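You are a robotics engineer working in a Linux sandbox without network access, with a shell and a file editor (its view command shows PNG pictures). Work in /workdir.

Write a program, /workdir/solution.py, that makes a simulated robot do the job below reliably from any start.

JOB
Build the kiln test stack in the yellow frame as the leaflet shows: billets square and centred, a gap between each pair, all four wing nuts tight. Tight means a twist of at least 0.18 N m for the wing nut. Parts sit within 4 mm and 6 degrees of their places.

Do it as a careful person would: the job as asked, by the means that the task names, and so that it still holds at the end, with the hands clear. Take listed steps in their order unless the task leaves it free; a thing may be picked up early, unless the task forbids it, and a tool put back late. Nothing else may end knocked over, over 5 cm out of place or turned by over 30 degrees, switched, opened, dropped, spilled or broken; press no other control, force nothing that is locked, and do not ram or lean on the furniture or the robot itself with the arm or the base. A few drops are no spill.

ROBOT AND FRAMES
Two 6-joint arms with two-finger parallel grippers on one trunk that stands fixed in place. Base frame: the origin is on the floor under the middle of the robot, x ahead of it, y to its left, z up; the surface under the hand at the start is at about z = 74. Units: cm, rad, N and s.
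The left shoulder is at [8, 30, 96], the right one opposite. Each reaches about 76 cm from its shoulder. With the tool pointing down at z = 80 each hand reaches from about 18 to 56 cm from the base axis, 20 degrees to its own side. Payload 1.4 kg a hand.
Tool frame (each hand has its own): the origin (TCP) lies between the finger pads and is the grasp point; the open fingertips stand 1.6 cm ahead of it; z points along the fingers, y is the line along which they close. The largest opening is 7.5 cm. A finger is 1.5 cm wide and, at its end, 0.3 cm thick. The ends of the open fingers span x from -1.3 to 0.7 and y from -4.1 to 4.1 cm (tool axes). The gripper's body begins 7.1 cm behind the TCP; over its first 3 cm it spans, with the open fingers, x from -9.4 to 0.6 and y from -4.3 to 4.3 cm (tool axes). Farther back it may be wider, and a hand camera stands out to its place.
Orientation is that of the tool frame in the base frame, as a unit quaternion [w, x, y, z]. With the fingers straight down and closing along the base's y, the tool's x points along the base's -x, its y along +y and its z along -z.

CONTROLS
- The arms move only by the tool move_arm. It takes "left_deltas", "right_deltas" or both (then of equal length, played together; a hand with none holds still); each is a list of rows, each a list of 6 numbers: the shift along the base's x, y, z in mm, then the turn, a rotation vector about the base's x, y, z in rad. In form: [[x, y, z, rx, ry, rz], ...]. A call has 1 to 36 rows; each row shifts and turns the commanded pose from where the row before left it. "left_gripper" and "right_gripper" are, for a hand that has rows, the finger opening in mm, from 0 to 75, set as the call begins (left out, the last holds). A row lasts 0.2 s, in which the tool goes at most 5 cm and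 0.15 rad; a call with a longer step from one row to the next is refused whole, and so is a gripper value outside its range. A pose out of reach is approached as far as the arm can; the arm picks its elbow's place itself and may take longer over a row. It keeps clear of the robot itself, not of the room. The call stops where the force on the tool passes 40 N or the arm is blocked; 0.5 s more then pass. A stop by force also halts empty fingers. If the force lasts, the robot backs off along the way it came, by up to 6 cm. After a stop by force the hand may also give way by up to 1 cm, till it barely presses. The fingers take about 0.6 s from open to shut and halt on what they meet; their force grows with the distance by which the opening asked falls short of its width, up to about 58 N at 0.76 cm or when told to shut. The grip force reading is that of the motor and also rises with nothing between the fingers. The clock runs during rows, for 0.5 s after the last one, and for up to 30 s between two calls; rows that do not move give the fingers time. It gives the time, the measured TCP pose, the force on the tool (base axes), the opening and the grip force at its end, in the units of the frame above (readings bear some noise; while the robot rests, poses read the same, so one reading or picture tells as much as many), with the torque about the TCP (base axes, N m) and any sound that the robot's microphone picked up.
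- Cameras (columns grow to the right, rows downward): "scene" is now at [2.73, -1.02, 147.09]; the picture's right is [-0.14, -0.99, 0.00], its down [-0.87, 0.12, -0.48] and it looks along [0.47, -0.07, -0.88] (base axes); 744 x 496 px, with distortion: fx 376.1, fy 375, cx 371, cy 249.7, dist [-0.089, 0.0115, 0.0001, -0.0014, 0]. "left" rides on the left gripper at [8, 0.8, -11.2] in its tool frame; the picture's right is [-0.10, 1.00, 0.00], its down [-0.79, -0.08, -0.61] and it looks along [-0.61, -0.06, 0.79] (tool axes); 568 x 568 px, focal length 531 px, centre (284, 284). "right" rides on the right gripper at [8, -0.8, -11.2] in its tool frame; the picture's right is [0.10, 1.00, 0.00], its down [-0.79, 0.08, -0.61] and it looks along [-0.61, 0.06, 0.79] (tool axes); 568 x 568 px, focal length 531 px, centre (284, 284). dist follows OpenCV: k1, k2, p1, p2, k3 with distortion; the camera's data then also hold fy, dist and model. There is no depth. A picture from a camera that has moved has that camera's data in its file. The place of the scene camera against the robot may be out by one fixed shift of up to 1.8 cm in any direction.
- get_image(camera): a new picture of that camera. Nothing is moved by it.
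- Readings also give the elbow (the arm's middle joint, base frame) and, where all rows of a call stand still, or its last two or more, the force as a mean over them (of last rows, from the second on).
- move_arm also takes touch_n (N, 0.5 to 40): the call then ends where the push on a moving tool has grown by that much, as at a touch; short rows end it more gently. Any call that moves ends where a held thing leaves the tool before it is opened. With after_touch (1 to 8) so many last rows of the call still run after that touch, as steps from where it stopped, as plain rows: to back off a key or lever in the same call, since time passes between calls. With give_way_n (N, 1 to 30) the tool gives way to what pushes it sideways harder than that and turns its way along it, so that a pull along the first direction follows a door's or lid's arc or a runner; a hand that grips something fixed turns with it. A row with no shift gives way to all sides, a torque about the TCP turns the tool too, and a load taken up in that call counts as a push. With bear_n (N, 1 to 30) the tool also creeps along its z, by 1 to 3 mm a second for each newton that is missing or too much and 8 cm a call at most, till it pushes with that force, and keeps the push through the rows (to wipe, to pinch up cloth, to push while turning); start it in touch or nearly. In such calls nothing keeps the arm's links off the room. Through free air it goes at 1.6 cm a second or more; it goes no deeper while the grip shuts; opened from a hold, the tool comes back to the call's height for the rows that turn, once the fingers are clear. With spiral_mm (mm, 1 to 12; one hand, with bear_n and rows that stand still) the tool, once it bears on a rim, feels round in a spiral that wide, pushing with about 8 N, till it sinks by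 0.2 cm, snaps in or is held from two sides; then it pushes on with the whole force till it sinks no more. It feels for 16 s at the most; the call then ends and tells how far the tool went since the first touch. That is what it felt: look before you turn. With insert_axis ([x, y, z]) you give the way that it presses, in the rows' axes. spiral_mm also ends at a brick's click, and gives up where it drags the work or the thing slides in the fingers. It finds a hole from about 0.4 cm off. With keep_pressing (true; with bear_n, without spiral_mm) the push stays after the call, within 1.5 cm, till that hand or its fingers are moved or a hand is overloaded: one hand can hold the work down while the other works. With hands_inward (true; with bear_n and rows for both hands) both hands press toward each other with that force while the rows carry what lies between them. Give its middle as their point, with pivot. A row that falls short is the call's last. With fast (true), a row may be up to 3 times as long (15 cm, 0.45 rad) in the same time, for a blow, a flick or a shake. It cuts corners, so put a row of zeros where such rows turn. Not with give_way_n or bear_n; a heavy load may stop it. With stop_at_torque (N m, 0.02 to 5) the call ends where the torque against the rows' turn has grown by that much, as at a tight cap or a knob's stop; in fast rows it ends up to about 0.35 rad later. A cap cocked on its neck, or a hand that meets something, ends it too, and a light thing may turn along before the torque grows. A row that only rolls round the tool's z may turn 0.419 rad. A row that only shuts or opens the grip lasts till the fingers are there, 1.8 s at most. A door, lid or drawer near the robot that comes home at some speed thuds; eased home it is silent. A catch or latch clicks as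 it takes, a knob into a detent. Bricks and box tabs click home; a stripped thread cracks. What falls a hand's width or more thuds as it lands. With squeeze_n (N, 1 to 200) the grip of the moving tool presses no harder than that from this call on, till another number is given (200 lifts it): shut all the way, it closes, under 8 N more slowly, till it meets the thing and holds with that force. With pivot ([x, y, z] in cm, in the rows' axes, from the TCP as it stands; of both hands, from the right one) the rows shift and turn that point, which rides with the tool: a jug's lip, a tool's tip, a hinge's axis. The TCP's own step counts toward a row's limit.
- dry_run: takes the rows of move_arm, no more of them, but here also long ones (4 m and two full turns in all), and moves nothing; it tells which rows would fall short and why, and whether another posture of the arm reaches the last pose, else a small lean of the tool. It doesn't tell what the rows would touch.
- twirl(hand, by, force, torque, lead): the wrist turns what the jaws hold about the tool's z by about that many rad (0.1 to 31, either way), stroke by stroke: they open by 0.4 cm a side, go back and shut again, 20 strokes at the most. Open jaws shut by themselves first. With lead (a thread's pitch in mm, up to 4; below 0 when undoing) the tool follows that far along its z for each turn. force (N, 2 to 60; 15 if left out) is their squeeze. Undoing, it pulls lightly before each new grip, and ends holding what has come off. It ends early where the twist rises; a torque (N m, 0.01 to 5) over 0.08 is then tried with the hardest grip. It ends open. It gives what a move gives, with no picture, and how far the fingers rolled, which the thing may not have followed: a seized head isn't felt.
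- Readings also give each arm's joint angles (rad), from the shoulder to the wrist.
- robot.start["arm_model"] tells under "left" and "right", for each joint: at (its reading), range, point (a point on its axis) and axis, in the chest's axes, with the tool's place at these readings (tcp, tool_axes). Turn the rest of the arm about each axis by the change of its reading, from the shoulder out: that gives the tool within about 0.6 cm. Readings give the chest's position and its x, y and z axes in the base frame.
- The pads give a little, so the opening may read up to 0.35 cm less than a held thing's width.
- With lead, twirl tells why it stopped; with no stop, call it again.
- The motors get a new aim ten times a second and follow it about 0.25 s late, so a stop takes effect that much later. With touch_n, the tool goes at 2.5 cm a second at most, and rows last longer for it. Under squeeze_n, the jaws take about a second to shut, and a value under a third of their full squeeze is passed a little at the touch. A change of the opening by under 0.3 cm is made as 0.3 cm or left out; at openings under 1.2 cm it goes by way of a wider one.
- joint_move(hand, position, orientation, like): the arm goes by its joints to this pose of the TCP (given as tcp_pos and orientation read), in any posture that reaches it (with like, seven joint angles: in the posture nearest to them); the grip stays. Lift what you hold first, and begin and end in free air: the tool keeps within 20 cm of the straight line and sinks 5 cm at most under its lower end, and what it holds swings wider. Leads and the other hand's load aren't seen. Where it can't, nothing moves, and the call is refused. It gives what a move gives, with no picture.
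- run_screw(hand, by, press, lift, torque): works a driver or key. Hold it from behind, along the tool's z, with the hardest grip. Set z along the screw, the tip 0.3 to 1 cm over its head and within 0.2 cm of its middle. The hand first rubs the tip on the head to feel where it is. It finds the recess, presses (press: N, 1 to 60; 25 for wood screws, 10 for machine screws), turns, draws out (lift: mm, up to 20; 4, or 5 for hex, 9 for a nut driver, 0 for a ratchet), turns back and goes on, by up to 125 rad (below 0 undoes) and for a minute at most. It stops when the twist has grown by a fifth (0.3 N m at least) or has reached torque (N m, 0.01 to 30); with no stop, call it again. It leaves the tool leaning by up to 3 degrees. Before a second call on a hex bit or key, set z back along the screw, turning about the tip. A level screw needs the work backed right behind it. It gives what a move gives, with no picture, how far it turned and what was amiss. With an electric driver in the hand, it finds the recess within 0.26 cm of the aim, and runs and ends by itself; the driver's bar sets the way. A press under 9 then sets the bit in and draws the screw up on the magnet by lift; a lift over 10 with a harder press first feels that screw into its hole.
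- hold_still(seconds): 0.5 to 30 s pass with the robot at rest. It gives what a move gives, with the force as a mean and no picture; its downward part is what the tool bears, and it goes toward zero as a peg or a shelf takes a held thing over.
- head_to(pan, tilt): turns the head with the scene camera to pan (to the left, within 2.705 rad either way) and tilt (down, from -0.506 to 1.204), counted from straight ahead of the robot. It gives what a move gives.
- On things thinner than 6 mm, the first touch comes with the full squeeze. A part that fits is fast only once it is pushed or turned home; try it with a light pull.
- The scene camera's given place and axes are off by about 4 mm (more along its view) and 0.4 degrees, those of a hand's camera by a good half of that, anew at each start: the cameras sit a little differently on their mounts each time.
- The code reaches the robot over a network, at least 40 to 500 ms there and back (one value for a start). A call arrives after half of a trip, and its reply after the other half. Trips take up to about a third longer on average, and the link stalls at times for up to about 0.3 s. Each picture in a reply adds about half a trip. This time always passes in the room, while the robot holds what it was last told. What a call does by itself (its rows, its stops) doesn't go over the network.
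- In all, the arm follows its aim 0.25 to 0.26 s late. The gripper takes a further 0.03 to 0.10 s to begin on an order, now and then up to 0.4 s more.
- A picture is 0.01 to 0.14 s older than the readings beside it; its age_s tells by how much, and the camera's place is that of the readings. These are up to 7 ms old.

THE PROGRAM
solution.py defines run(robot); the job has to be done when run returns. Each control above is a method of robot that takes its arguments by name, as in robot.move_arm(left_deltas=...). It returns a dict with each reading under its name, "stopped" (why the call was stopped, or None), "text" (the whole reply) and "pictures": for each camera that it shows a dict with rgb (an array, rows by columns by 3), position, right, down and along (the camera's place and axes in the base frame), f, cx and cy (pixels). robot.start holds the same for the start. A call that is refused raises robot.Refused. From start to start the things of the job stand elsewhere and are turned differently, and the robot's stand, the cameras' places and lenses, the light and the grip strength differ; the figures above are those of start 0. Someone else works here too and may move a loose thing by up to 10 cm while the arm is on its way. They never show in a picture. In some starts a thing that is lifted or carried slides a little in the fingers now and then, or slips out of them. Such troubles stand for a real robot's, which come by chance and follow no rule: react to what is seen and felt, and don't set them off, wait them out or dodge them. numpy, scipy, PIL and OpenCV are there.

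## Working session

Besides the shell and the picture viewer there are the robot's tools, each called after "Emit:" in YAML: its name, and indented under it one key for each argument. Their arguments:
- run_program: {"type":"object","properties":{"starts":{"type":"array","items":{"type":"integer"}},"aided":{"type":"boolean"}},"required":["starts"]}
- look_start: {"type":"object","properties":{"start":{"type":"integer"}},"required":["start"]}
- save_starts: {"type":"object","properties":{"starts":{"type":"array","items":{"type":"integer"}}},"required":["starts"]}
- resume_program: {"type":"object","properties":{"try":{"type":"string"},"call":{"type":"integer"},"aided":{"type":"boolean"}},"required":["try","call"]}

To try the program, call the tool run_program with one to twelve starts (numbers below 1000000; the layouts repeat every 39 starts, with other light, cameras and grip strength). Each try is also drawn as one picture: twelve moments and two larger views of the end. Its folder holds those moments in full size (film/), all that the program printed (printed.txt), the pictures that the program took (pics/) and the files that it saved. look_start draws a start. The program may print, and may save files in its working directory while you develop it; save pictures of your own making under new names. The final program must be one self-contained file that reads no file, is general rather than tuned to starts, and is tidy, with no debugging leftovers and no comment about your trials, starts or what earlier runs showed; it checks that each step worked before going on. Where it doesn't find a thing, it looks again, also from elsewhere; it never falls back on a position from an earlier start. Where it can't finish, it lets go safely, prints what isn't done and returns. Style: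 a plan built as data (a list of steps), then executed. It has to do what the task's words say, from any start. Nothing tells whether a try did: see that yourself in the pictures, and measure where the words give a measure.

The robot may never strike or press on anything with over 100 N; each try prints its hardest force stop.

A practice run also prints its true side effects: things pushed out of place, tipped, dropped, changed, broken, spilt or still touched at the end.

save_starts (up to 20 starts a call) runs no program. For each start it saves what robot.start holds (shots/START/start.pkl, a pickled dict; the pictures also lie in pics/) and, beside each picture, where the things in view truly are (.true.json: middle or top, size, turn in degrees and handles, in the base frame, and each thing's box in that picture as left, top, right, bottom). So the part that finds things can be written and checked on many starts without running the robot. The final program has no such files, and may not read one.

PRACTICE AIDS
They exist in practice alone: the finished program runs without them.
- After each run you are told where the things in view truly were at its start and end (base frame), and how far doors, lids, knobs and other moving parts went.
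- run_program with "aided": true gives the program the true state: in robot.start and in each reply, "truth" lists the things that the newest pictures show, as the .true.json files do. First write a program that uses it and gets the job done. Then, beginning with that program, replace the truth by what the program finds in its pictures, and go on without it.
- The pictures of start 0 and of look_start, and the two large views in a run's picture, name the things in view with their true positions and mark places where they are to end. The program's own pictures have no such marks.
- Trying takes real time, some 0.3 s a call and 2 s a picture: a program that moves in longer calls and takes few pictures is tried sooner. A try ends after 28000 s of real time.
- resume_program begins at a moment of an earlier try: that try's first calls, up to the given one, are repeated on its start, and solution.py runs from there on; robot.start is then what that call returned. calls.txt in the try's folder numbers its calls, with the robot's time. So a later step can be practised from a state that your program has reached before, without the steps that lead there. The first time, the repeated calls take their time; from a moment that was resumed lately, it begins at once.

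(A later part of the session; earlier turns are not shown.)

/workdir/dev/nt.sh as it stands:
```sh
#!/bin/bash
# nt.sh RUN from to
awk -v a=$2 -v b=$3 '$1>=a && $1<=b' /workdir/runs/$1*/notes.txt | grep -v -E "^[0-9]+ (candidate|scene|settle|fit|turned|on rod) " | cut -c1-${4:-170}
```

Emit:
run_program:
  starts: [245,249,250,253,254,255,256,257,258,259,260,261]

```text
start 245: the program ran to its end; ended at 1950 s after 949 calls; force stops 0; side effects: none; picture: runs/047_start245/film.png
truly, at the start (base frame, cm): red-ended billet middle [36.8, 17.6, 75.5], turned 1.0 degrees; red-ended billet middle [35.1, -24.8, 75.5], turned -7.0 degrees; drilled sticker middle [54.6, 30.2, 74.8], turned 16.0 degrees; drilled sticker middle [52.2, -31.0, 74.8], turned 0.0 degrees; green-ended billet middle [38.8, -16.3, 75.2], turned -2.0 degrees; green-ended billet middle [38.3, 34.3, 75.2], turned -2.0 degrees; drilled sticker middle [63.5, 22.3, 74.8], turned -176.0 degrees; drilled sticker middle [61.1, -28.2, 74.8], turned -6.0 degrees; blue-ended billet middle [37.4, 26.4, 74.9], turned 5.0 degrees; blue-ended billet middle [36.3, -34.3, 74.9], turned 2.0 degrees; clamp bar middle [57.1, -3.7, 74.9], turned 0.0 degrees; clamp bar middle [62.2, -2.6, 74.9], turned -3.0 degrees; wing nut middle [33.5, 42.7, 75.1], turned -1.0 degrees; wing nut middle [49.6, 46.4, 75.1], turned 5.0 degrees; wing nut middle [38.9, -40.8, 75.1], turned 26.0 degrees
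truly, at the end (base frame, cm): red-ended billet middle [39.2, 0.0, 78.1], turned -90.0 degrees; drilled sticker middle [42.9, 6.9, 80.4], turned 90.0 degrees; drilled sticker middle [42.9, -6.9, 80.4], turned -90.0 degrees; green-ended billet middle [39.3, 0.1, 82.3], turned 90.0 degrees; green-ended billet middle [46.6, 0.1, 82.4], turned -90.0 degrees; drilled sticker middle [43.1, -7.1, 84.3], turned -90.0 degrees; drilled sticker middle [42.9, 7.0, 84.3], turned -90.0 degrees; blue-ended billet middle [46.7, 0.1, 86.0], turned -90.0 degrees; blue-ended billet middle [39.4, 0.1, 86.0], turned 90.0 degrees; clamp bar middle [42.9, 6.9, 87.8], turned -90.0 degrees; clamp bar middle [43.0, -7.0, 87.8], turned -90.0 degrees; wing nut middle [34.8, 7.0, 89.8], turned 8.0 degrees; wing nut middle [51.2, 7.0, 89.8], turned 168.0 degrees; wing nut middle [51.2, -7.0, 89.9], turned 115.0 degrees; wing nut middle [34.8, -7.0, 89.8], turned 143.0 degrees
thread on a sticker: the sticker isn't where it was
done
cpu 74 s, mem 296 MB

start 249: the program ran to its end; ended at 3031 s after 1315 calls; force stops 2, the hardest at 40 N; side effects: none; picture: runs/047_start249/film.png
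truly, at the start (base frame, cm): red-ended billet middle [40.5, 2.7, 75.5], turned 4.0 degrees; red-ended billet middle [40.1, -42.4, 75.5], turned -1.0 degrees; drilled sticker middle [58.2, 14.0, 74.8], turned -7.0 degrees; drilled sticker middle [58.0, -41.0, 74.8], turned -1.0 degrees; green-ended billet middle [42.7, -34.0, 75.2], turned -4.0 degrees; green-ended billet middle [41.5, 20.3, 75.2], turned 10.0 degrees; drilled sticker middle [67.0, 13.4, 74.8], turned 5.0 degrees; drilled sticker middle [65.5, -36.7, 74.8], turned -167.0 degrees; blue-ended billet middle [43.7, 11.3, 74.9], turned 2.0 degrees; blue-ended billet middle [40.6, -50.1, 74.9], turned 1.0 degrees; clamp bar middle [64.6, -11.2, 74.9], turned 166.0 degrees; clamp bar middle [77.9, 16.3, 74.9], turned 163.0 degrees; wing nut middle [41.3, 31.1, 74.8], turned 169.0 degrees; wing nut middle [54.4, 28.7, 75.1], turned -33.0 degrees; wing nut middle [40.8, -58.9, 74.8], turned -171.0 degrees; wing nut middle [53.8, -51.3, 74.8], turned 92.0 degrees
truly, at the end (base frame, cm): red-ended billet middle [44.4, -15.2, 78.1], turned 90.0 degrees; red-ended billet middle [51.6, -15.2, 78.1], turned 90.0 degrees; drilled sticker middle [48.0, -8.1, 84.4], turned -90.0 degrees; drilled sticker middle [48.1, -8.1, 80.4], turned 90.0 degrees; green-ended billet middle [51.0, -15.9, 82.4], turned 97.0 degrees; green-ended billet middle [44.1, -15.5, 82.4], turned 91.0 degrees; drilled sticker middle [48.0, -22.1, 84.3], turned 90.0 degrees; drilled sticker middle [48.1, -22.0, 80.4], turned -90.0 degrees; blue-ended billet middle [44.4, -15.1, 86.0], turned -90.0 degrees; blue-ended billet middle [51.9, -15.1, 86.1], turned 89.0 degrees; clamp bar middle [48.1, -22.1, 87.8], turned -90.0 degrees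; clamp bar middle [48.1, -8.1, 87.9], turned 90.0 degrees; wing nut middle [39.8, -8.0, 89.8], turned -4.0 degrees; wing nut middle [56.2, -8.0, 89.9], turned -22.0 degrees; wing nut middle [39.8, -22.0, 89.8], turned -60.0 degrees; wing nut middle [56.2, -22.0, 89.9], turned 97.0 degrees
thread on a bar: the fingers met something
thread on a bar: the arm was stopped on its way
thread on a bar: the bar isn't where it was
done
cpu 145 s, mem 321 MB

start 250: the program ran to its end; ended at 2129 s after 983 calls; force stops 0; side effects: none; picture: runs/047_start250/film.png
truly, at the start (base frame, cm): red-ended billet middle [38.3, 3.6, 75.5], turned 2.0 degrees; red-ended billet middle [31.2, -40.9, 75.5], turned -178.0 degrees; drilled sticker middle [62.5, 20.2, 74.8], turned -10.0 degrees; drilled sticker middle [66.6, -49.3, 74.8], turned -156.0 degrees; green-ended billet middle [33.3, -32.0, 75.2], turned -7.0 degrees; green-ended billet middle [33.9, 19.0, 75.2], turned 2.0 degrees; drilled sticker middle [53.7, 26.5, 74.8], turned 5.0 degrees; drilled sticker middle [51.3, -50.5, 74.8], turned 173.0 degrees; blue-ended billet middle [33.5, 11.5, 74.9], turned -2.0 degrees; blue-ended billet middle [34.5, -50.3, 74.9], turned -3.0 degrees; clamp bar middle [53.6, -12.6, 74.9], turned -2.0 degrees; clamp bar middle [57.7, -15.0, 74.9], turned 0.0 degrees; wing nut middle [22.8, 29.8, 75.1], turned -31.0 degrees; wing nut middle [39.0, 28.2, 74.8], turned 19.0 degrees; wing nut middle [26.1, -62.9, 74.8], turned -65.0 degrees; wing nut middle [32.3, -59.6, 74.8], turned 66.0 degrees
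truly, at the end (base frame, cm): red-ended billet middle [41.8, -14.9, 78.1], turned -90.0 degrees; red-ended billet middle [34.1, -15.0, 78.1], turned -90.0 degrees; drilled sticker middle [38.0, -8.1, 84.4], turned 90.0 degrees; drilled sticker middle [38.0, -22.1, 84.4], turned -90.0 degrees; green-ended billet middle [41.8, -15.0, 82.4], turned 89.0 degrees; green-ended billet middle [34.3, -15.1, 82.4], turned -90.0 degrees; drilled sticker middle [37.9, -22.1, 80.4], turned -90.0 degrees; drilled sticker middle [38.1, -8.1, 80.4], turned -90.0 degrees; blue-ended billet middle [34.2, -15.0, 86.0], turned -90.0 degrees; blue-ended billet middle [41.7, -15.0, 86.1], turned 90.0 degrees; clamp bar middle [37.9, -22.1, 87.9], turned -90.0 degrees; clamp bar middle [37.9, -8.0, 87.8], turned -90.0 degrees; wing nut middle [29.8, -8.0, 89.8], turned -120.0 degrees; wing nut middle [46.2, -8.0, 89.9], turned -178.0 degrees; wing nut middle [29.8, -22.0, 89.8], turned -74.0 degrees; wing nut middle [46.2, -22.0, 89.9], turned -102.0 degrees
tighten a wing nut: the fingers don't sit square on the wing nut
done
cpu 93 s, mem 301 MB

start 253: the program ran to its end; ended at 2204 s after 967 calls; force stops 0; side effects: none; picture: runs/047_start253/film.png
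truly, at the start (base frame, cm): red-ended billet middle [37.3, 7.1, 75.5], turned -1.0 degrees; red-ended billet middle [31.1, -36.1, 75.5], turned -1.0 degrees; drilled sticker middle [55.5, 34.7, 74.8], turned 85.0 degrees; drilled sticker middle [48.5, -40.0, 74.8], turned 5.0 degrees; green-ended billet middle [32.4, -27.2, 75.2], turned -8.0 degrees; green-ended billet middle [32.2, 26.4, 75.2], turned 5.0 degrees; drilled sticker middle [58.7, 19.0, 74.8], turned 19.0 degrees; drilled sticker middle [46.7, -66.4, 74.8], turned 77.0 degrees; blue-ended billet middle [33.2, 18.4, 74.9], turned -1.0 degrees; blue-ended billet middle [30.7, -46.3, 74.9], turned -7.0 degrees; clamp bar middle [53.1, -12.2, 74.9], turned -3.0 degrees; clamp bar middle [57.7, -10.3, 74.9], turned 1.0 degrees; wing nut middle [28.3, 33.8, 75.1], turned -2.0 degrees; wing nut middle [48.4, 29.7, 75.1], turned -21.0 degrees; wing nut middle [40.6, -57.8, 74.8], turned -143.0 degrees; wing nut middle [34.3, -57.4, 74.8], turned 170.0 degrees
truly, at the end (base frame, cm): red-ended billet middle [41.7, -9.9, 78.1], turned -90.0 degrees; red-ended billet middle [34.4, -10.0, 78.1], turned 89.0 degrees; drilled sticker middle [38.1, -17.1, 84.4], turned 90.0 degrees; drilled sticker middle [37.9, -17.1, 80.4], turned 90.0 degrees; green-ended billet middle [41.7, -10.2, 82.4], turned 90.0 degrees; green-ended billet middle [34.4, -10.1, 82.4], turned -91.0 degrees; drilled sticker middle [38.1, -3.1, 84.3], turned 90.0 degrees; drilled sticker middle [37.9, -2.9, 80.4], turned 90.0 degrees; blue-ended billet middle [34.3, -10.1, 86.0], turned -90.0 degrees; blue-ended billet middle [41.8, -10.1, 86.1], turned 90.0 degrees; clamp bar middle [38.0, -17.1, 87.9], turned -90.0 degrees; clamp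 bar middle [37.9, -3.0, 87.8], turned -91.0 degrees; wing nut middle [29.8, -3.0, 89.8], turned -96.0 degrees; wing nut middle [46.2, -3.0, 89.9], turned -118.0 degrees; wing nut middle [46.2, -17.0, 89.9], turned 102.0 degrees; wing nut middle [29.8, -17.0, 89.8], turned 101.0 degrees
done
cpu 84 s, mem 278 MB

start 254: the program ran to its end; ended at 2720 s after 1213 calls; force stops 0; side effects: none; picture: runs/047_start254/film.png
truly, at the start (base frame, cm): red-ended billet middle [43.4, 7.6, 75.5], turned 3.0 degrees; red-ended billet middle [40.1, -33.8, 75.5], turned 4.0 degrees; drilled sticker middle [60.5, 23.8, 74.8], turned 11.0 degrees; drilled sticker middle [58.1, -40.8, 74.8], turned 0.0 degrees; green-ended billet middle [42.1, -25.4, 75.2], turned 179.0 degrees; green-ended billet middle [39.8, 24.3, 75.2], turned 1.0 degrees; drilled sticker middle [70.7, 29.7, 74.8], turned 174.0 degrees; drilled sticker middle [71.1, -21.0, 74.8], turned -5.0 degrees; blue-ended billet middle [45.0, 16.4, 74.9], turned 3.0 degrees; blue-ended billet middle [40.2, -42.4, 74.9], turned 3.0 degrees; clamp bar middle [66.5, 2.8, 74.9], turned -146.0 degrees; clamp bar middle [64.2, -27.1, 74.9], turned -167.0 degrees; wing nut middle [33.1, 30.0, 75.1], turned -21.0 degrees; wing nut middle [52.4, 33.7, 75.1], turned -40.0 degrees; wing nut middle [33.5, -49.9, 74.8], turned 134.0 degrees; wing nut middle [42.9, -54.2, 75.1], turned -7.0 degrees
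truly, at the end (base frame, cm): red-ended billet middle [44.3, -10.0, 78.1], turned -90.0 degrees; red-ended billet middle [51.8, -10.0, 78.1], turned 89.0 degrees; drilled sticker middle [47.9, -16.9, 80.4], turned 90.0 degrees; drilled sticker middle [47.9, -3.0, 80.4], turned 90.0 degrees; green-ended billet middle [51.7, -9.9, 82.4], turned -90.0 degrees; green-ended billet middle [44.4, -10.1, 82.3], turned -90.0 degrees; drilled sticker middle [47.9, -3.1, 84.3], turned 90.0 degrees; drilled sticker middle [48.1, -17.0, 84.3], turned 90.0 degrees; blue-ended billet middle [44.4, -10.0, 86.0], turned -90.0 degrees; blue-ended billet middle [51.6, -10.0, 86.1], turned 90.0 degrees; clamp bar middle [48.0, -3.1, 87.9], turned -90.0 degrees; clamp bar middle [47.9, -17.1, 87.8], turned 90.0 degrees; wing nut middle [56.2, -3.0, 89.9], turned 99.0 degrees; wing nut middle [39.8, -3.0, 89.8], turned -45.0 degrees; wing nut middle [39.8, -17.0, 89.8], turned -65.0 degrees; wing nut middle [56.2, -17.0, 89.9], turned 104.0 degrees
set on a wing nut: the wing nut doesn't go over its rod
set on a wing nut: the nut doesn't show in the fingers
done
cpu 132 s, mem 298 MB

start 255: the program ran to its end; ended at 2140 s after 1086 calls; force stops 0; side effects: none; picture: runs/047_start255/film.png
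truly, at the start (base frame, cm): red-ended billet middle [35.9, 28.4, 75.5], turned 5.0 degrees; red-ended billet middle [38.0, -17.0, 75.5], turned 5.0 degrees; drilled sticker middle [54.8, 36.2, 74.8], turned 1.0 degrees; drilled sticker middle [53.9, -13.4, 74.8], turned 3.0 degrees; green-ended billet middle [38.4, -7.2, 75.2], turned 7.0 degrees; green-ended billet middle [36.2, 44.9, 75.2], turned 3.0 degrees; drilled sticker middle [63.3, 45.3, 74.8], turned 157.0 degrees; drilled sticker middle [68.8, -27.5, 74.8], turned -154.0 degrees; blue-ended billet middle [39.8, 37.2, 74.9], turned 2.0 degrees; blue-ended billet middle [38.5, -25.0, 74.9], turned 2.0 degrees; clamp bar middle [58.7, 12.0, 74.9], turned -1.0 degrees; clamp bar middle [64.1, 20.3, 74.9], turned -8.0 degrees; wing nut middle [30.2, 55.6, 74.8], turned 98.0 degrees; wing nut middle [49.7, 52.0, 75.1], turned -27.0 degrees; wing nut middle [40.2, -37.9, 75.1], turned -30.0 degrees; wing nut middle [53.8, -35.1, 74.8], turned 155.0 degrees
truly, at the end (base frame, cm): red-ended billet middle [39.2, 10.0, 78.1], turned 90.0 degrees; drilled sticker middle [43.0, 16.9, 80.4], turned -90.0 degrees; drilled sticker middle [42.9, 3.1, 80.4], turned -90.0 degrees; green-ended billet middle [39.4, 10.0, 82.3], turned -90.0 degrees; green-ended billet middle [46.8, 10.2, 82.4], turned -90.0 degrees; drilled sticker middle [42.9, 16.9, 84.4], turned 90.0 degrees; drilled sticker middle [42.9, 2.9, 84.3], turned -90.0 degrees; blue-ended billet middle [46.8, 10.0, 86.1], turned -90.0 degrees; blue-ended billet middle [39.3, 9.8, 86.0], turned 90.0 degrees; clamp bar middle [42.9, 16.9, 87.8], turned 90.0 degrees; clamp bar middle [43.1, 2.9, 87.8], turned 90.0 degrees; wing nut middle [34.8,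 17.0, 89.8], turned -144.0 degrees; wing nut middle [51.2, 17.0, 89.9], turned -107.0 degrees; wing nut middle [34.8, 3.0, 89.8], turned 85.0 degrees; wing nut middle [51.2, 3.0, 89.9], turned -121.0 degrees
done
cpu 81 s, mem 258 MB

start 256: the program ran to its end; ended at 2205 s after 1066 calls; force stops 0; side effects: none; picture: runs/047_start256/film.png
truly, at the start (base frame, cm): red-ended billet middle [25.0, 7.5, 75.5], turned 0.0 degrees; red-ended billet middle [29.1, -36.2, 75.5], turned 7.0 degrees; drilled sticker middle [47.6, 36.5, 74.8], turned 2.0 degrees; drilled sticker middle [42.9, -39.4, 74.8], turned 2.0 degrees; green-ended billet middle [27.9, -27.4, 75.2], turned 1.0 degrees; green-ended billet middle [25.4, 25.2, 75.2], turned -3.0 degrees; drilled sticker middle [45.6, 12.4, 74.8], turned 35.0 degrees; drilled sticker middle [55.3, -37.6, 74.8], turned 28.0 degrees; blue-ended billet middle [26.2, 17.0, 74.9], turned 2.0 degrees; blue-ended billet middle [27.5, -44.8, 74.9], turned 0.0 degrees; clamp bar middle [46.9, -14.5, 74.9], turned 3.0 degrees; clamp bar middle [52.8, -12.5, 74.9], turned -1.0 degrees; wing nut middle [30.2, 33.9, 75.1], turned -25.0 degrees; wing nut middle [42.2, 32.3, 74.8], turned -97.0 degrees; wing nut middle [33.1, -55.8, 75.1], turned -16.0 degrees; wing nut middle [32.3, -50.9, 74.8], turned -10.0 degrees
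truly, at the end (base frame, cm): red-ended billet middle [29.1, -10.1, 78.1], turned 90.0 degrees; red-ended billet middle [36.9, -10.1, 78.1], turned 90.0 degrees; drilled sticker middle [33.0, -3.1, 84.4], turned -90.0 degrees; drilled sticker middle [33.0, -2.9, 80.4], turned 90.0 degrees; green-ended billet middle [36.7, -9.8, 82.4], turned 90.0 degrees; green-ended billet middle [29.3, -9.9, 82.4], turned -90.0 degrees; drilled sticker middle [33.0, -17.1, 84.3], turned 90.0 degrees; drilled sticker middle [33.0, -17.0, 80.4], turned 90.0 degrees; blue-ended billet middle [29.5, -9.9, 86.0], turned -91.0 degrees; blue-ended billet middle [36.7, -9.9, 86.1], turned 90.0 degrees; clamp bar middle [33.1, -17.1, 87.8], turned 90.0 degrees; clamp bar middle [33.1, -3.1, 87.9], turned -91.0 degrees; wing nut middle [24.8, -3.0, 89.8], turned 61.0 degrees; wing nut middle [41.2, -3.0, 89.9], turned 68.0 degrees; wing nut middle [24.8, -17.0, 89.8], turned -35.0 degrees; wing nut middle [41.2, -17.0, 89.9], turned -49.0 degrees
thread on a bar: the arm was stopped on its way
set on a wing nut: the nut slipped out of the fingers
done
cpu 100 s, mem 295 MB

start 257: the program ran to its end; ended at 2280 s after 1162 calls; force stops 0; side effects: none; picture: runs/047_start257/film.png
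truly, at the start (base frame, cm): red-ended billet middle [45.1, 8.6, 75.5], turned 0.0 degrees; red-ended billet middle [44.4, -35.0, 75.5], turned 0.0 degrees; drilled sticker middle [58.5, 17.8, 74.8], turned -4.0 degrees; drilled sticker middle [58.2, -33.0, 74.8], turned 6.0 degrees; green-ended billet middle [43.1, -27.8, 75.2], turned -1.0 degrees; green-ended billet middle [43.6, 25.8, 75.2], turned 10.0 degrees; drilled sticker middle [66.2, 19.0, 74.8], turned 14.0 degrees; drilled sticker middle [66.5, -43.9, 74.8], turned 7.0 degrees; blue-ended billet middle [43.7, 16.2, 74.9], turned -1.0 degrees; blue-ended billet middle [41.4, -44.0, 74.9], turned -12.0 degrees; clamp bar middle [61.8, -6.6, 74.9], turned -167.0 degrees; clamp bar middle [67.9, -9.7, 74.9], turned 1.0 degrees; wing nut middle [36.9, 34.0, 75.1], turned -22.0 degrees; wing nut middle [51.1, 35.4, 75.1], turned -40.0 degrees; wing nut middle [38.5, -53.2, 75.1], turned 12.0 degrees
truly, at the end (base frame, cm): red-ended billet middle [44.3, -10.1, 78.1], turned -90.0 degrees; red-ended billet middle [51.6, -10.0, 78.1], turned 90.0 degrees; drilled sticker middle [47.9, -17.1, 80.4], turned 90.0 degrees; drilled sticker middle [48.1, -3.0, 80.4], turned 90.0 degrees; green-ended billet middle [51.8, -10.1, 82.4], turned 90.0 degrees; green-ended billet middle [44.3, -10.0, 82.3], turned -90.0 degrees; drilled sticker middle [48.1, -3.1, 84.3], turned 90.0 degrees; drilled sticker middle [48.0, -17.1, 84.3], turned 90.0 degrees; blue-ended billet middle [44.3, -10.1, 86.0], turned -90.0 degrees; blue-ended billet middle [51.7, -10.1, 86.1], turned 90.0 degrees; clamp bar middle [48.1, -3.1, 87.8], turned -90.0 degrees; clamp bar middle [48.0, -17.0, 87.8], turned -90.0 degrees; wing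 nut middle [39.8, -3.0, 89.8], turned -50.0 degrees; wing nut middle [56.2, -3.0, 89.9], turned -122.0 degrees; wing nut middle [39.8, -17.0, 89.8], turned -66.0 degrees; wing nut middle [56.2, -17.0, 89.9], turned 131.0 degrees
lay a blue billet: the blue slipped out of the fingers
thread on a bar: the bar slipped out of the fingers
set on a wing nut: the nut slipped out of the fingers
done
cpu 96 s, mem 293 MB

start 258: the program ran to its end; ended at 2075 s after 1043 calls; force stops 0; side effects: none; picture: runs/047_start258/film.png
truly, at the start (base frame, cm): red-ended billet middle [37.8, 12.9, 75.5], turned 5.0 degrees; red-ended billet middle [38.1, -31.9, 75.5], turned 6.0 degrees; drilled sticker middle [55.3, 25.7, 74.8], turned 4.0 degrees; drilled sticker middle [52.3, -32.1, 74.8], turned 3.0 degrees; green-ended billet middle [37.3, -23.8, 75.2], turned -2.0 degrees; green-ended billet middle [38.5, 30.2, 75.2], turned 5.0 degrees; drilled sticker middle [64.8, 32.3, 74.8], turned 5.0 degrees; drilled sticker middle [63.2, -41.8, 74.8], turned -146.0 degrees; blue-ended billet middle [38.7, 22.6, 74.9], turned 0.0 degrees; blue-ended billet middle [38.5, -40.0, 74.9], turned 2.0 degrees; clamp bar middle [57.1, -9.6, 74.9], turned 3.0 degrees; clamp bar middle [63.4, -9.8, 74.9], turned -6.0 degrees; wing nut middle [36.3, 39.6, 75.1], turned -42.0 degrees; wing nut middle [48.6, 42.6, 75.1], turned -21.0 degrees; wing nut middle [34.3, -52.2, 75.1], turned -47.0 degrees; wing nut middle [44.0, -51.5, 74.8], turned 89.0 degrees
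truly, at the end (base frame, cm): red-ended billet middle [39.5, -5.0, 78.1], turned -90.0 degrees; red-ended billet middle [46.6, -5.2, 78.1], turned 90.0 degrees; drilled sticker middle [42.9, 1.9, 80.4], turned 90.0 degrees; drilled sticker middle [43.0, -12.1, 80.4], turned -90.0 degrees; green-ended billet middle [46.8, -5.2, 82.4], turned 90.0 degrees; green-ended billet middle [39.3, -5.0, 82.3], turned -90.0 degrees; drilled sticker middle [42.9, -12.1, 84.3], turned 90.0 degrees; drilled sticker middle [43.1, 1.9, 84.4], turned -90.0 degrees; blue-ended billet middle [46.7, -5.0, 86.0], turned -90.0 degrees; blue-ended billet middle [39.4, -5.1, 86.0], turned 90.0 degrees; clamp bar middle [43.0, 1.9, 87.8], turned -90.0 degrees; clamp bar middle [42.9, -12.1, 87.8], turned -90.0 degrees; wing nut middle [51.2, 2.0, 89.9], turned -153.0 degrees; wing nut middle [34.8, 2.0, 89.8], turned -12.0 degrees; wing nut middle [34.8, -12.0, 89.8], turned -97.0 degrees; wing nut middle [51.2, -12.0, 89.9], turned 111.0 degrees
done
cpu 79 s, mem 304 MB

start 259: the program ran to its end; ended at 2117 s after 996 calls; force stops 0; side effects: none; picture: runs/047_start259/film.png
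truly, at the start (base frame, cm): red-ended billet middle [31.3, -2.0, 75.5], turned -6.0 degrees; red-ended billet middle [35.9, -45.7, 75.5], turned -4.0 degrees; drilled sticker middle [46.7, 3.8, 74.8], turned -1.0 degrees; drilled sticker middle [48.3, -32.7, 74.8], turned -89.0 degrees; green-ended billet middle [33.5, -38.0, 75.2], turned 1.0 degrees; green-ended billet middle [31.7, 14.4, 75.2], turned 1.0 degrees; drilled sticker middle [57.9, 17.4, 74.8], turned 171.0 degrees; drilled sticker middle [49.9, -52.4, 74.8], turned -5.0 degrees; blue-ended billet middle [33.0, 6.2, 74.9], turned 2.0 degrees; blue-ended billet middle [32.5, -55.3, 74.9], turned -1.0 degrees; clamp bar middle [52.8, -16.4, 74.9], turned -1.0 degrees; clamp bar middle [60.1, -5.9, 74.9], turned -4.0 degrees; wing nut middle [32.7, 25.3, 75.1], turned -29.0 degrees; wing nut middle [46.7, 20.0, 75.1], turned -11.0 degrees; wing nut middle [28.2, -64.0, 74.8], turned 49.0 degrees; wing nut middle [44.4, -67.1, 74.8], turned 119.0 degrees
truly, at the end (base frame, cm): red-ended billet middle [34.2, -19.9, 78.1], turned 90.0 degrees; red-ended billet middle [41.7, -20.1, 78.1], turned 90.0 degrees; drilled sticker middle [38.0, -27.0, 80.4], turned -90.0 degrees; drilled sticker middle [37.9, -13.1, 84.4], turned -90.0 degrees; green-ended billet middle [41.7, -19.9, 82.4], turned 90.0 degrees; green-ended billet middle [34.4, -20.1, 82.4], turned 90.0 degrees; drilled sticker middle [38.1, -27.0, 84.4], turned -90.0 degrees; drilled sticker middle [38.0, -13.1, 80.4], turned 90.0 degrees; blue-ended billet middle [34.3, -19.8, 86.0], turned 90.0 degrees; blue-ended billet middle [41.7, -20.1, 86.1], turned 90.0 degrees; clamp bar middle [38.1, -13.1, 87.8], turned -90.0 degrees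; clamp bar middle [38.0, -27.1, 87.9], turned 90.0 degrees; wing nut middle [29.8, -13.0, 89.8], turned -4.0 degrees; wing nut middle [46.2, -13.0, 89.9], turned -68.0 degrees; wing nut middle [29.8, -27.0, 89.8], turned -23.0 degrees; wing nut middle [46.2, -27.0, 89.9], turned -168.0 degrees
thread on a sticker: the sticker isn't where it was
lay a blue billet: the fingers met something
lay a blue billet: the fingers met something
done
cpu 94 s, mem 304 MB

start 260: the program ran to its end; ended at 2386 s after 1241 calls; force stops 0; side effects: none; picture: runs/047_start260/film.png
truly, at the start (base frame, cm): red-ended billet middle [45.8, 12.3, 75.5], turned 1.0 degrees; red-ended billet middle [43.8, -30.5, 75.5], turned -2.0 degrees; drilled sticker middle [68.5, 24.5, 74.8], turned -172.0 degrees; drilled sticker middle [57.6, -57.4, 74.8], turned 81.0 degrees; green-ended billet middle [50.6, -21.9, 75.2], turned -1.0 degrees; green-ended billet middle [44.1, 30.1, 75.2], turned -4.0 degrees; drilled sticker middle [59.0, 26.8, 74.8], turned 8.0 degrees; drilled sticker middle [75.8, -36.4, 74.8], turned -178.0 degrees; blue-ended billet middle [42.4, 21.7, 74.9], turned -1.0 degrees; blue-ended billet middle [43.7, -38.3, 74.9], turned 5.0 degrees; clamp bar middle [62.1, -4.9, 74.9], turned -2.0 degrees; clamp bar middle [67.4, -13.9, 74.9], turned 0.0 degrees; wing nut middle [32.6, 38.7, 74.8], turned 90.0 degrees; wing nut middle [38.8, 40.1, 74.8], turned 42.0 degrees; wing nut middle [38.3, -49.0, 74.8], turned 89.0 degrees; wing nut middle [44.7, -50.3, 74.8], turned -143.0 degrees
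truly, at the end (base frame, cm): red-ended billet middle [44.3, -5.1, 78.1], turned -90.0 degrees; drilled sticker middle [48.1, 1.9, 84.4], turned -90.0 degrees; drilled sticker middle [48.0, 2.0, 80.4], turned 90.0 degrees; green-ended billet middle [51.7, -5.2, 82.4], turned 91.0 degrees; green-ended billet middle [44.4, -5.0, 82.4], turned -90.0 degrees; drilled sticker middle [48.1, -12.0, 80.4], turned 89.0 degrees; drilled sticker middle [48.1, -12.1, 84.3], turned -90.0 degrees; blue-ended billet middle [44.5, -5.1, 86.0], turned -90.0 degrees; blue-ended billet middle [51.8, -5.2, 86.1], turned 90.0 degrees; clamp bar middle [48.0, -12.1, 87.8], turned 90.0 degrees; clamp bar middle [48.1, 1.9, 87.9], turned -90.0 degrees; wing nut middle [39.8, 2.0, 89.8], turned -93.0 degrees; wing nut middle [56.2, 2.0, 89.9], turned -81.0 degrees; wing nut middle [39.8, -12.0, 89.8], turned -50.0 degrees; wing nut middle [56.2, -12.0, 89.9], turned -69.0 degrees
tighten a wing nut: the fingers don't sit square on the wing nut
done
cpu 100 s, mem 297 MB

start 261: the program ran to its end; ended at 2173 s after 1052 calls; force stops 0; side effects: none; picture: runs/047_start261/film.png
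truly, at the start (base frame, cm): red-ended billet middle [34.8, 16.5, 75.5], turned 2.0 degrees; red-ended billet middle [34.1, -26.7, 75.5], turned -6.0 degrees; drilled sticker middle [49.2, 30.1, 74.8], turned 8.0 degrees; drilled sticker middle [52.0, -29.2, 74.8], turned -11.0 degrees; green-ended billet middle [34.7, -18.2, 75.2], turned -3.0 degrees; green-ended billet middle [34.7, 34.9, 75.2], turned -2.0 degrees; drilled sticker middle [60.5, 34.2, 74.8], turned -34.0 degrees; drilled sticker middle [36.2, -49.8, 74.8], turned -77.0 degrees; blue-ended billet middle [32.2, 25.5, 74.9], turned -3.0 degrees; blue-ended billet middle [31.7, -34.9, 74.9], turned 0.0 degrees; clamp bar middle [53.2, -0.2, 74.9], turned 2.0 degrees; clamp bar middle [58.6, -0.7, 74.9], turned -2.0 degrees; wing nut middle [34.8, 41.7, 74.8], turned 175.0 degrees; wing nut middle [40.5, 43.6, 74.8], turned 88.0 degrees; wing nut middle [28.0, -40.3, 74.8], turned -179.0 degrees; wing nut middle [50.8, -44.9, 75.1], turned -43.0 degrees
truly, at the end (base frame, cm): red-ended billet middle [34.3, 0.2, 78.1], turned -90.0 degrees; drilled sticker middle [38.0, 6.9, 84.4], turned 90.0 degrees; drilled sticker middle [38.1, 7.1, 80.4], turned -90.0 degrees; green-ended billet middle [41.9, -0.1, 82.4], turned 90.0 degrees; green-ended billet middle [34.5, 0.0, 82.4], turned -90.0 degrees; drilled sticker middle [38.0, -7.1, 84.3], turned -90.0 degrees; drilled sticker middle [37.9, -7.1, 80.4], turned -90.0 degrees; blue-ended billet middle [41.8, 0.2, 86.1], turned -90.0 degrees; blue-ended billet middle [34.3, -0.1, 86.0], turned 90.0 degrees; clamp bar middle [38.0, 6.9, 87.9], turned -90.0 degrees; clamp bar middle [38.0, -7.0, 87.8], turned -90.0 degrees; wing nut middle [46.2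, 7.0, 89.9], turned 113.0 degrees; wing nut middle [29.8, 7.0, 89.8], turned 68.0 degrees; wing nut middle [29.8, -7.0, 89.8], turned -80.0 degrees; wing nut middle [46.2, -7.0, 89.9], turned -41.0 degrees
lay a green billet: the green slipped out of the fingers
thread on a bar: the bar slipped out of the fingers
done
cpu 97 s, mem 303 MB
```

```bash
cd /workdir; grep -n -E "TROUBLE|STEP 1[4-6]" runs/047_start249/notes.txt; a=$(grep "STEP 14" runs/047_start249/notes.txt | cut -d' ' -f1); b=$(grep "STEP 16" runs/047_start249/notes.txt | cut -d' ' -f1); bash dev/nt.sh 047_start249 $a $b 210 | grep -v -E " (fallen|located|paint|hole|held|heights|dipped) " | head -80
```

```text
539:389 STEP 14 thread on a bar
560:406 TROUBLE thread on a bar the fingers met something
561:410 TROUBLE thread on a bar the arm was stopped on its way
694:537 STEP 15 thread on a bar
732:555 TROUBLE thread on a bar the bar isn't where it was
925:630 STEP 16 set on a wing nut
389 AUDIT 13 True [-3.70 0.25 -0.10] [3.66 0.07 -0.10]
389 CHECKPOINT 13 call 389 t 858.30
389 STEP 14 thread on a bar
389 drag left 16.66 [76.06 6.99 75.80] 1.08 [-15.20 -3.52 -29.86 1.41]
392 found bar True [78.81 14.71 74.90] 72.91 <97>
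394 poked [0.28 -0.17 -0.04 | -0.3 -1.1 0.3] [-2.20 0.70 0.40]
396 dragged [-0.12 0.04 -1.19 | 0.1 0.2 0.2] [0.60 -0.90 -1.50] [-15.20 -3.52 -29.86 1.41]
397 expected [54.62 9.64] 9.58
399 survey ((bar [65.20 -12.60] 76) (bar [66.80 9.00] 38) (nut [41.40 -60.30] 0) (nut [41.80 29.20] 0) (nut [54.20 -52.50] 0) (nut [54.90 26.80] 0)) <98>
399 relay right 9.30 [66.77 8.97] [-7.49 0.00 0.95] 0.66 [57.29 8.97] 32.48
402 found bar True [67.56 9.02 74.90] 37.84 <99>
406 TROUBLE thread on a bar the fingers met something
410 TROUBLE thread on a bar the arm was stopped on its way
416 survey ((bar [65.20 -12.60] 76) (bar [66.80 9.00] 38) (nut [41.40 -60.30] 0) (nut [41.80 29.20] 0) (nut [54.20 -52.50] 0) (nut [54.90 26.70] 0)) <100>
417 overseen blue (0.98 196) [0.03 0.08 0.00 | 0.0 -0.0 -0.3] <101>
417 overseen blue (0.63 128) [0.21 -0.20 0.00 | -0.0 0.0 0.2] <102>
417 placed blue [-0.00 0.05 -0.00] 0.37
417 placed blue [0.22 -0.04 0.00] 0.13
417 move blue right 2.00 [45.22 -16.36] [2.69 -0.00 1.13] 0.66 6.90
420 found blue True [44.51 -16.24 86.10] -81.85 <103>
423 closed 5.15 [0.50 0.00 2.10]
435 down [-0.18 0.29 -0.04 | 0.3 -0.1 0.4] [-0.60 0.20 0.10]
438 found blue True [44.64 -15.78 86.10] -89.53 <107>
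438 placed blue [-0.17 0.33 0.00] 0.49
438 move blue right 2.04 [44.64 -15.78] [2.69 -0.00 1.13] 0.66 6.90
440 found blue True [44.66 -15.81 86.10] -89.56 <108>
443 closed 5.15 [-0.30 1.10 1.40]
451 down [-0.01 0.09 0.08 | 0.3 -0.3 0.1] [1.30 -0.20 0.10]
454 found blue True [44.79 -16.00 86.10] -89.73 <112>
454 placed blue [-0.02 0.12 0.00] 0.29
457 overseen blue (0.99 198) [0.01 -0.00 0.00 | -0.0 -0.0 0.0] <113>
457 overseen blue (1.00 202) [-0.00 -0.25 0.00 | -0.0 -0.0 -0.1] <114>
457 placed blue [0.01 0.05 -0.00] 0.34
457 placed blue [-0.22 0.06 0.00] 0.14
457 move blue right 1.69 [44.79 -16.25] [3.71 -0.00 1.18] 0.54 6.90
460 found blue True [44.78 -16.06 86.10] -89.85 <115>
463 closed 5.15 [0.70 -1.10 2.80]
474 down [-0.21 0.15 -0.04 | 0.4 0.3 0.0] [1.30 0.10 1.90]
477 found blue True [44.82 -15.94 86.10] -89.88 <119>
477 placed blue [-0.18 0.17 0.00] 0.13
477 move blue right 1.86 [44.82 -15.94] [3.71 -0.00 1.18] 0.54 6.90
479 found blue True [44.81 -15.96 86.10] -89.97 <120>
482 closed 5.15 [-1.40 0.20 1.30]
491 down [-0.06 -0.11 -0.02 | -0.2 -0.0 -0.0] [0.30 -1.20 0.40]
494 found blue True [44.96 -16.20 86.10] -90.06 <124>
494 placed blue [-0.04 -0.09 -0.00] 0.04
497 overseen blue (1.00 199) [-0.00 0.00 -0.00 | -0.0 -0.0 -0.0] <125>
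497 overseen blue (0.99 199) [0.00 -0.20 -0.00 | -0.0 -0.0 -0.1] <126>
497 placed blue [0.01 0.06 -0.00] 0.35
497 placed blue [-0.04 -0.09 -0.00] 0.13
497 relay right 11.09 [66.76 8.96] [-7.49 0.00 0.95] 0.66 [56.02 14.10] 30.67
500 found bar True [67.75 9.25 74.90] 37.79 <127>
508 closed 2.12 [-2.30 -0.70 -0.30]
515 down [0.23 0.11 0.22 | 0.4 -0.7 -0.1] [0.00 -0.30 -1.00]
517 move bar left 2.81 [56.02 14.10] [-0.49 0.00 0.95] 0.66 3.90
521 found bar True [56.24 14.15 74.90] 30.63 <131>
524 closed 2.16 [0.50 0.00 1.50]
534 down [0.11 -0.07 0.29 | 0.2 -0.5 -0.1] [1.80 -3.00 0.30]
537 found bar True [48.94 -9.48 88.02] -0.24 <136>
537 placed bar [0.23 -0.07 0.12] 0.23
537 CHECKPOINT 14 call 537 t 1173.80
537 STEP 15 thread on a bar
537 drag left 17.49 [67.23 -4.63 75.80] 0.90 [-3.03 12.18 -12.20 23.37]
539 found bar True [65.40 -12.67 74.90] 75.90 <137>
542 poked [0.53 -0.17 0.14 | -0.6 -1.3 0.1] [-0.70 0.00 1.30]
544 dragged [0.01 -0.38 -0.63 | -0.2 -0.2 -0.0] [1.80 -1.30 -0.90] [-3.03 12.18 -12.20 23.37]
545 expected [58.03 10.95] 110.26
552 survey ((nut [41.50 -60.40] 0) (nut [41.80 29.20] 0) (nut [54.20 -52.50] 0) (nut [54.90 26.90] 0)) <138>
552 drag left 16.65 [67.40 -4.72 75.80] 0.90 [-3.86 15.39 -15.76 24.99]
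555 found bar False [65.40 -12.67 74.90] 75.90 <139>
555 TROUBLE thread on a bar the bar isn't where it was
565 survey ((nut [41.50 -60.30] 0) (nut [41.80 29.30] 0) (nut [54.10 -52.50] 0) (nut [54.90 26.90] 0)) <140>
572 found bar True [65.27 -8.51 74.90] 80.72 <141>
572 searched () <142>
572 drag left 16.01 [66.60 -0.41 75.80] 0.78 [-4.95 11.94 -16.43 19.72]
574 found bar True [65.32 -8.56 74.90] 80.63 <143>
579 poked [0.25 -0.09 -0.01 | -0.0 -0.7 -0.1] [-0.80 0.70 1.10]
581 dragged [1.13 -0.36 -0.10 | -0.9 -2.3 -0.5] [2.30 -0.90 0.50] [-4.95 11.94 -16.43 19.72]
582 expected [54.45 12.23] 121.02
585 survey ((bar [55.40 11.30] 117) (nut [41.40 -60.30] 0) (nut [41.90 29.20] 0) (nut [54.10 -52.40] 0) (nut [54.90 26.80] 0)) <144>
```

```bash
cd /workdir; ls; ls runs | tail -20; df -h . | tail -1; wc -l src/*.py
```

```text
dev
pics
runs
shots
solution.py
src
src_bak1
src_bak2
src_bak3
src_bak4
src_bak5
src_bak6
src_bak7
src_bak8
start0
046_start246
046_start247
046_start248
046_start249
046_start250
046_start251
046_start252
047_start245
047_start249
047_start250
047_start253
047_start254
047_start255
047_start256
047_start257
047_start258
047_start259
047_start260
047_start261
kiln031.py
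/dev/vda        252G   72G  9.5G  89% /
   134 src/a_geometry.py
   196 src/b_shapes.py
   281 src/c_vision.py
   303 src/d_finding.py
   359 src/e_arm.py
    90 src/f_room.py
   263 src/g_scene.py
   338 src/h_parts.py
   185 src/i_nearer.py
   277 src/j_nuts.py
   165 src/k_turning.py
   180 src/z_plan.py
  2771 total
```

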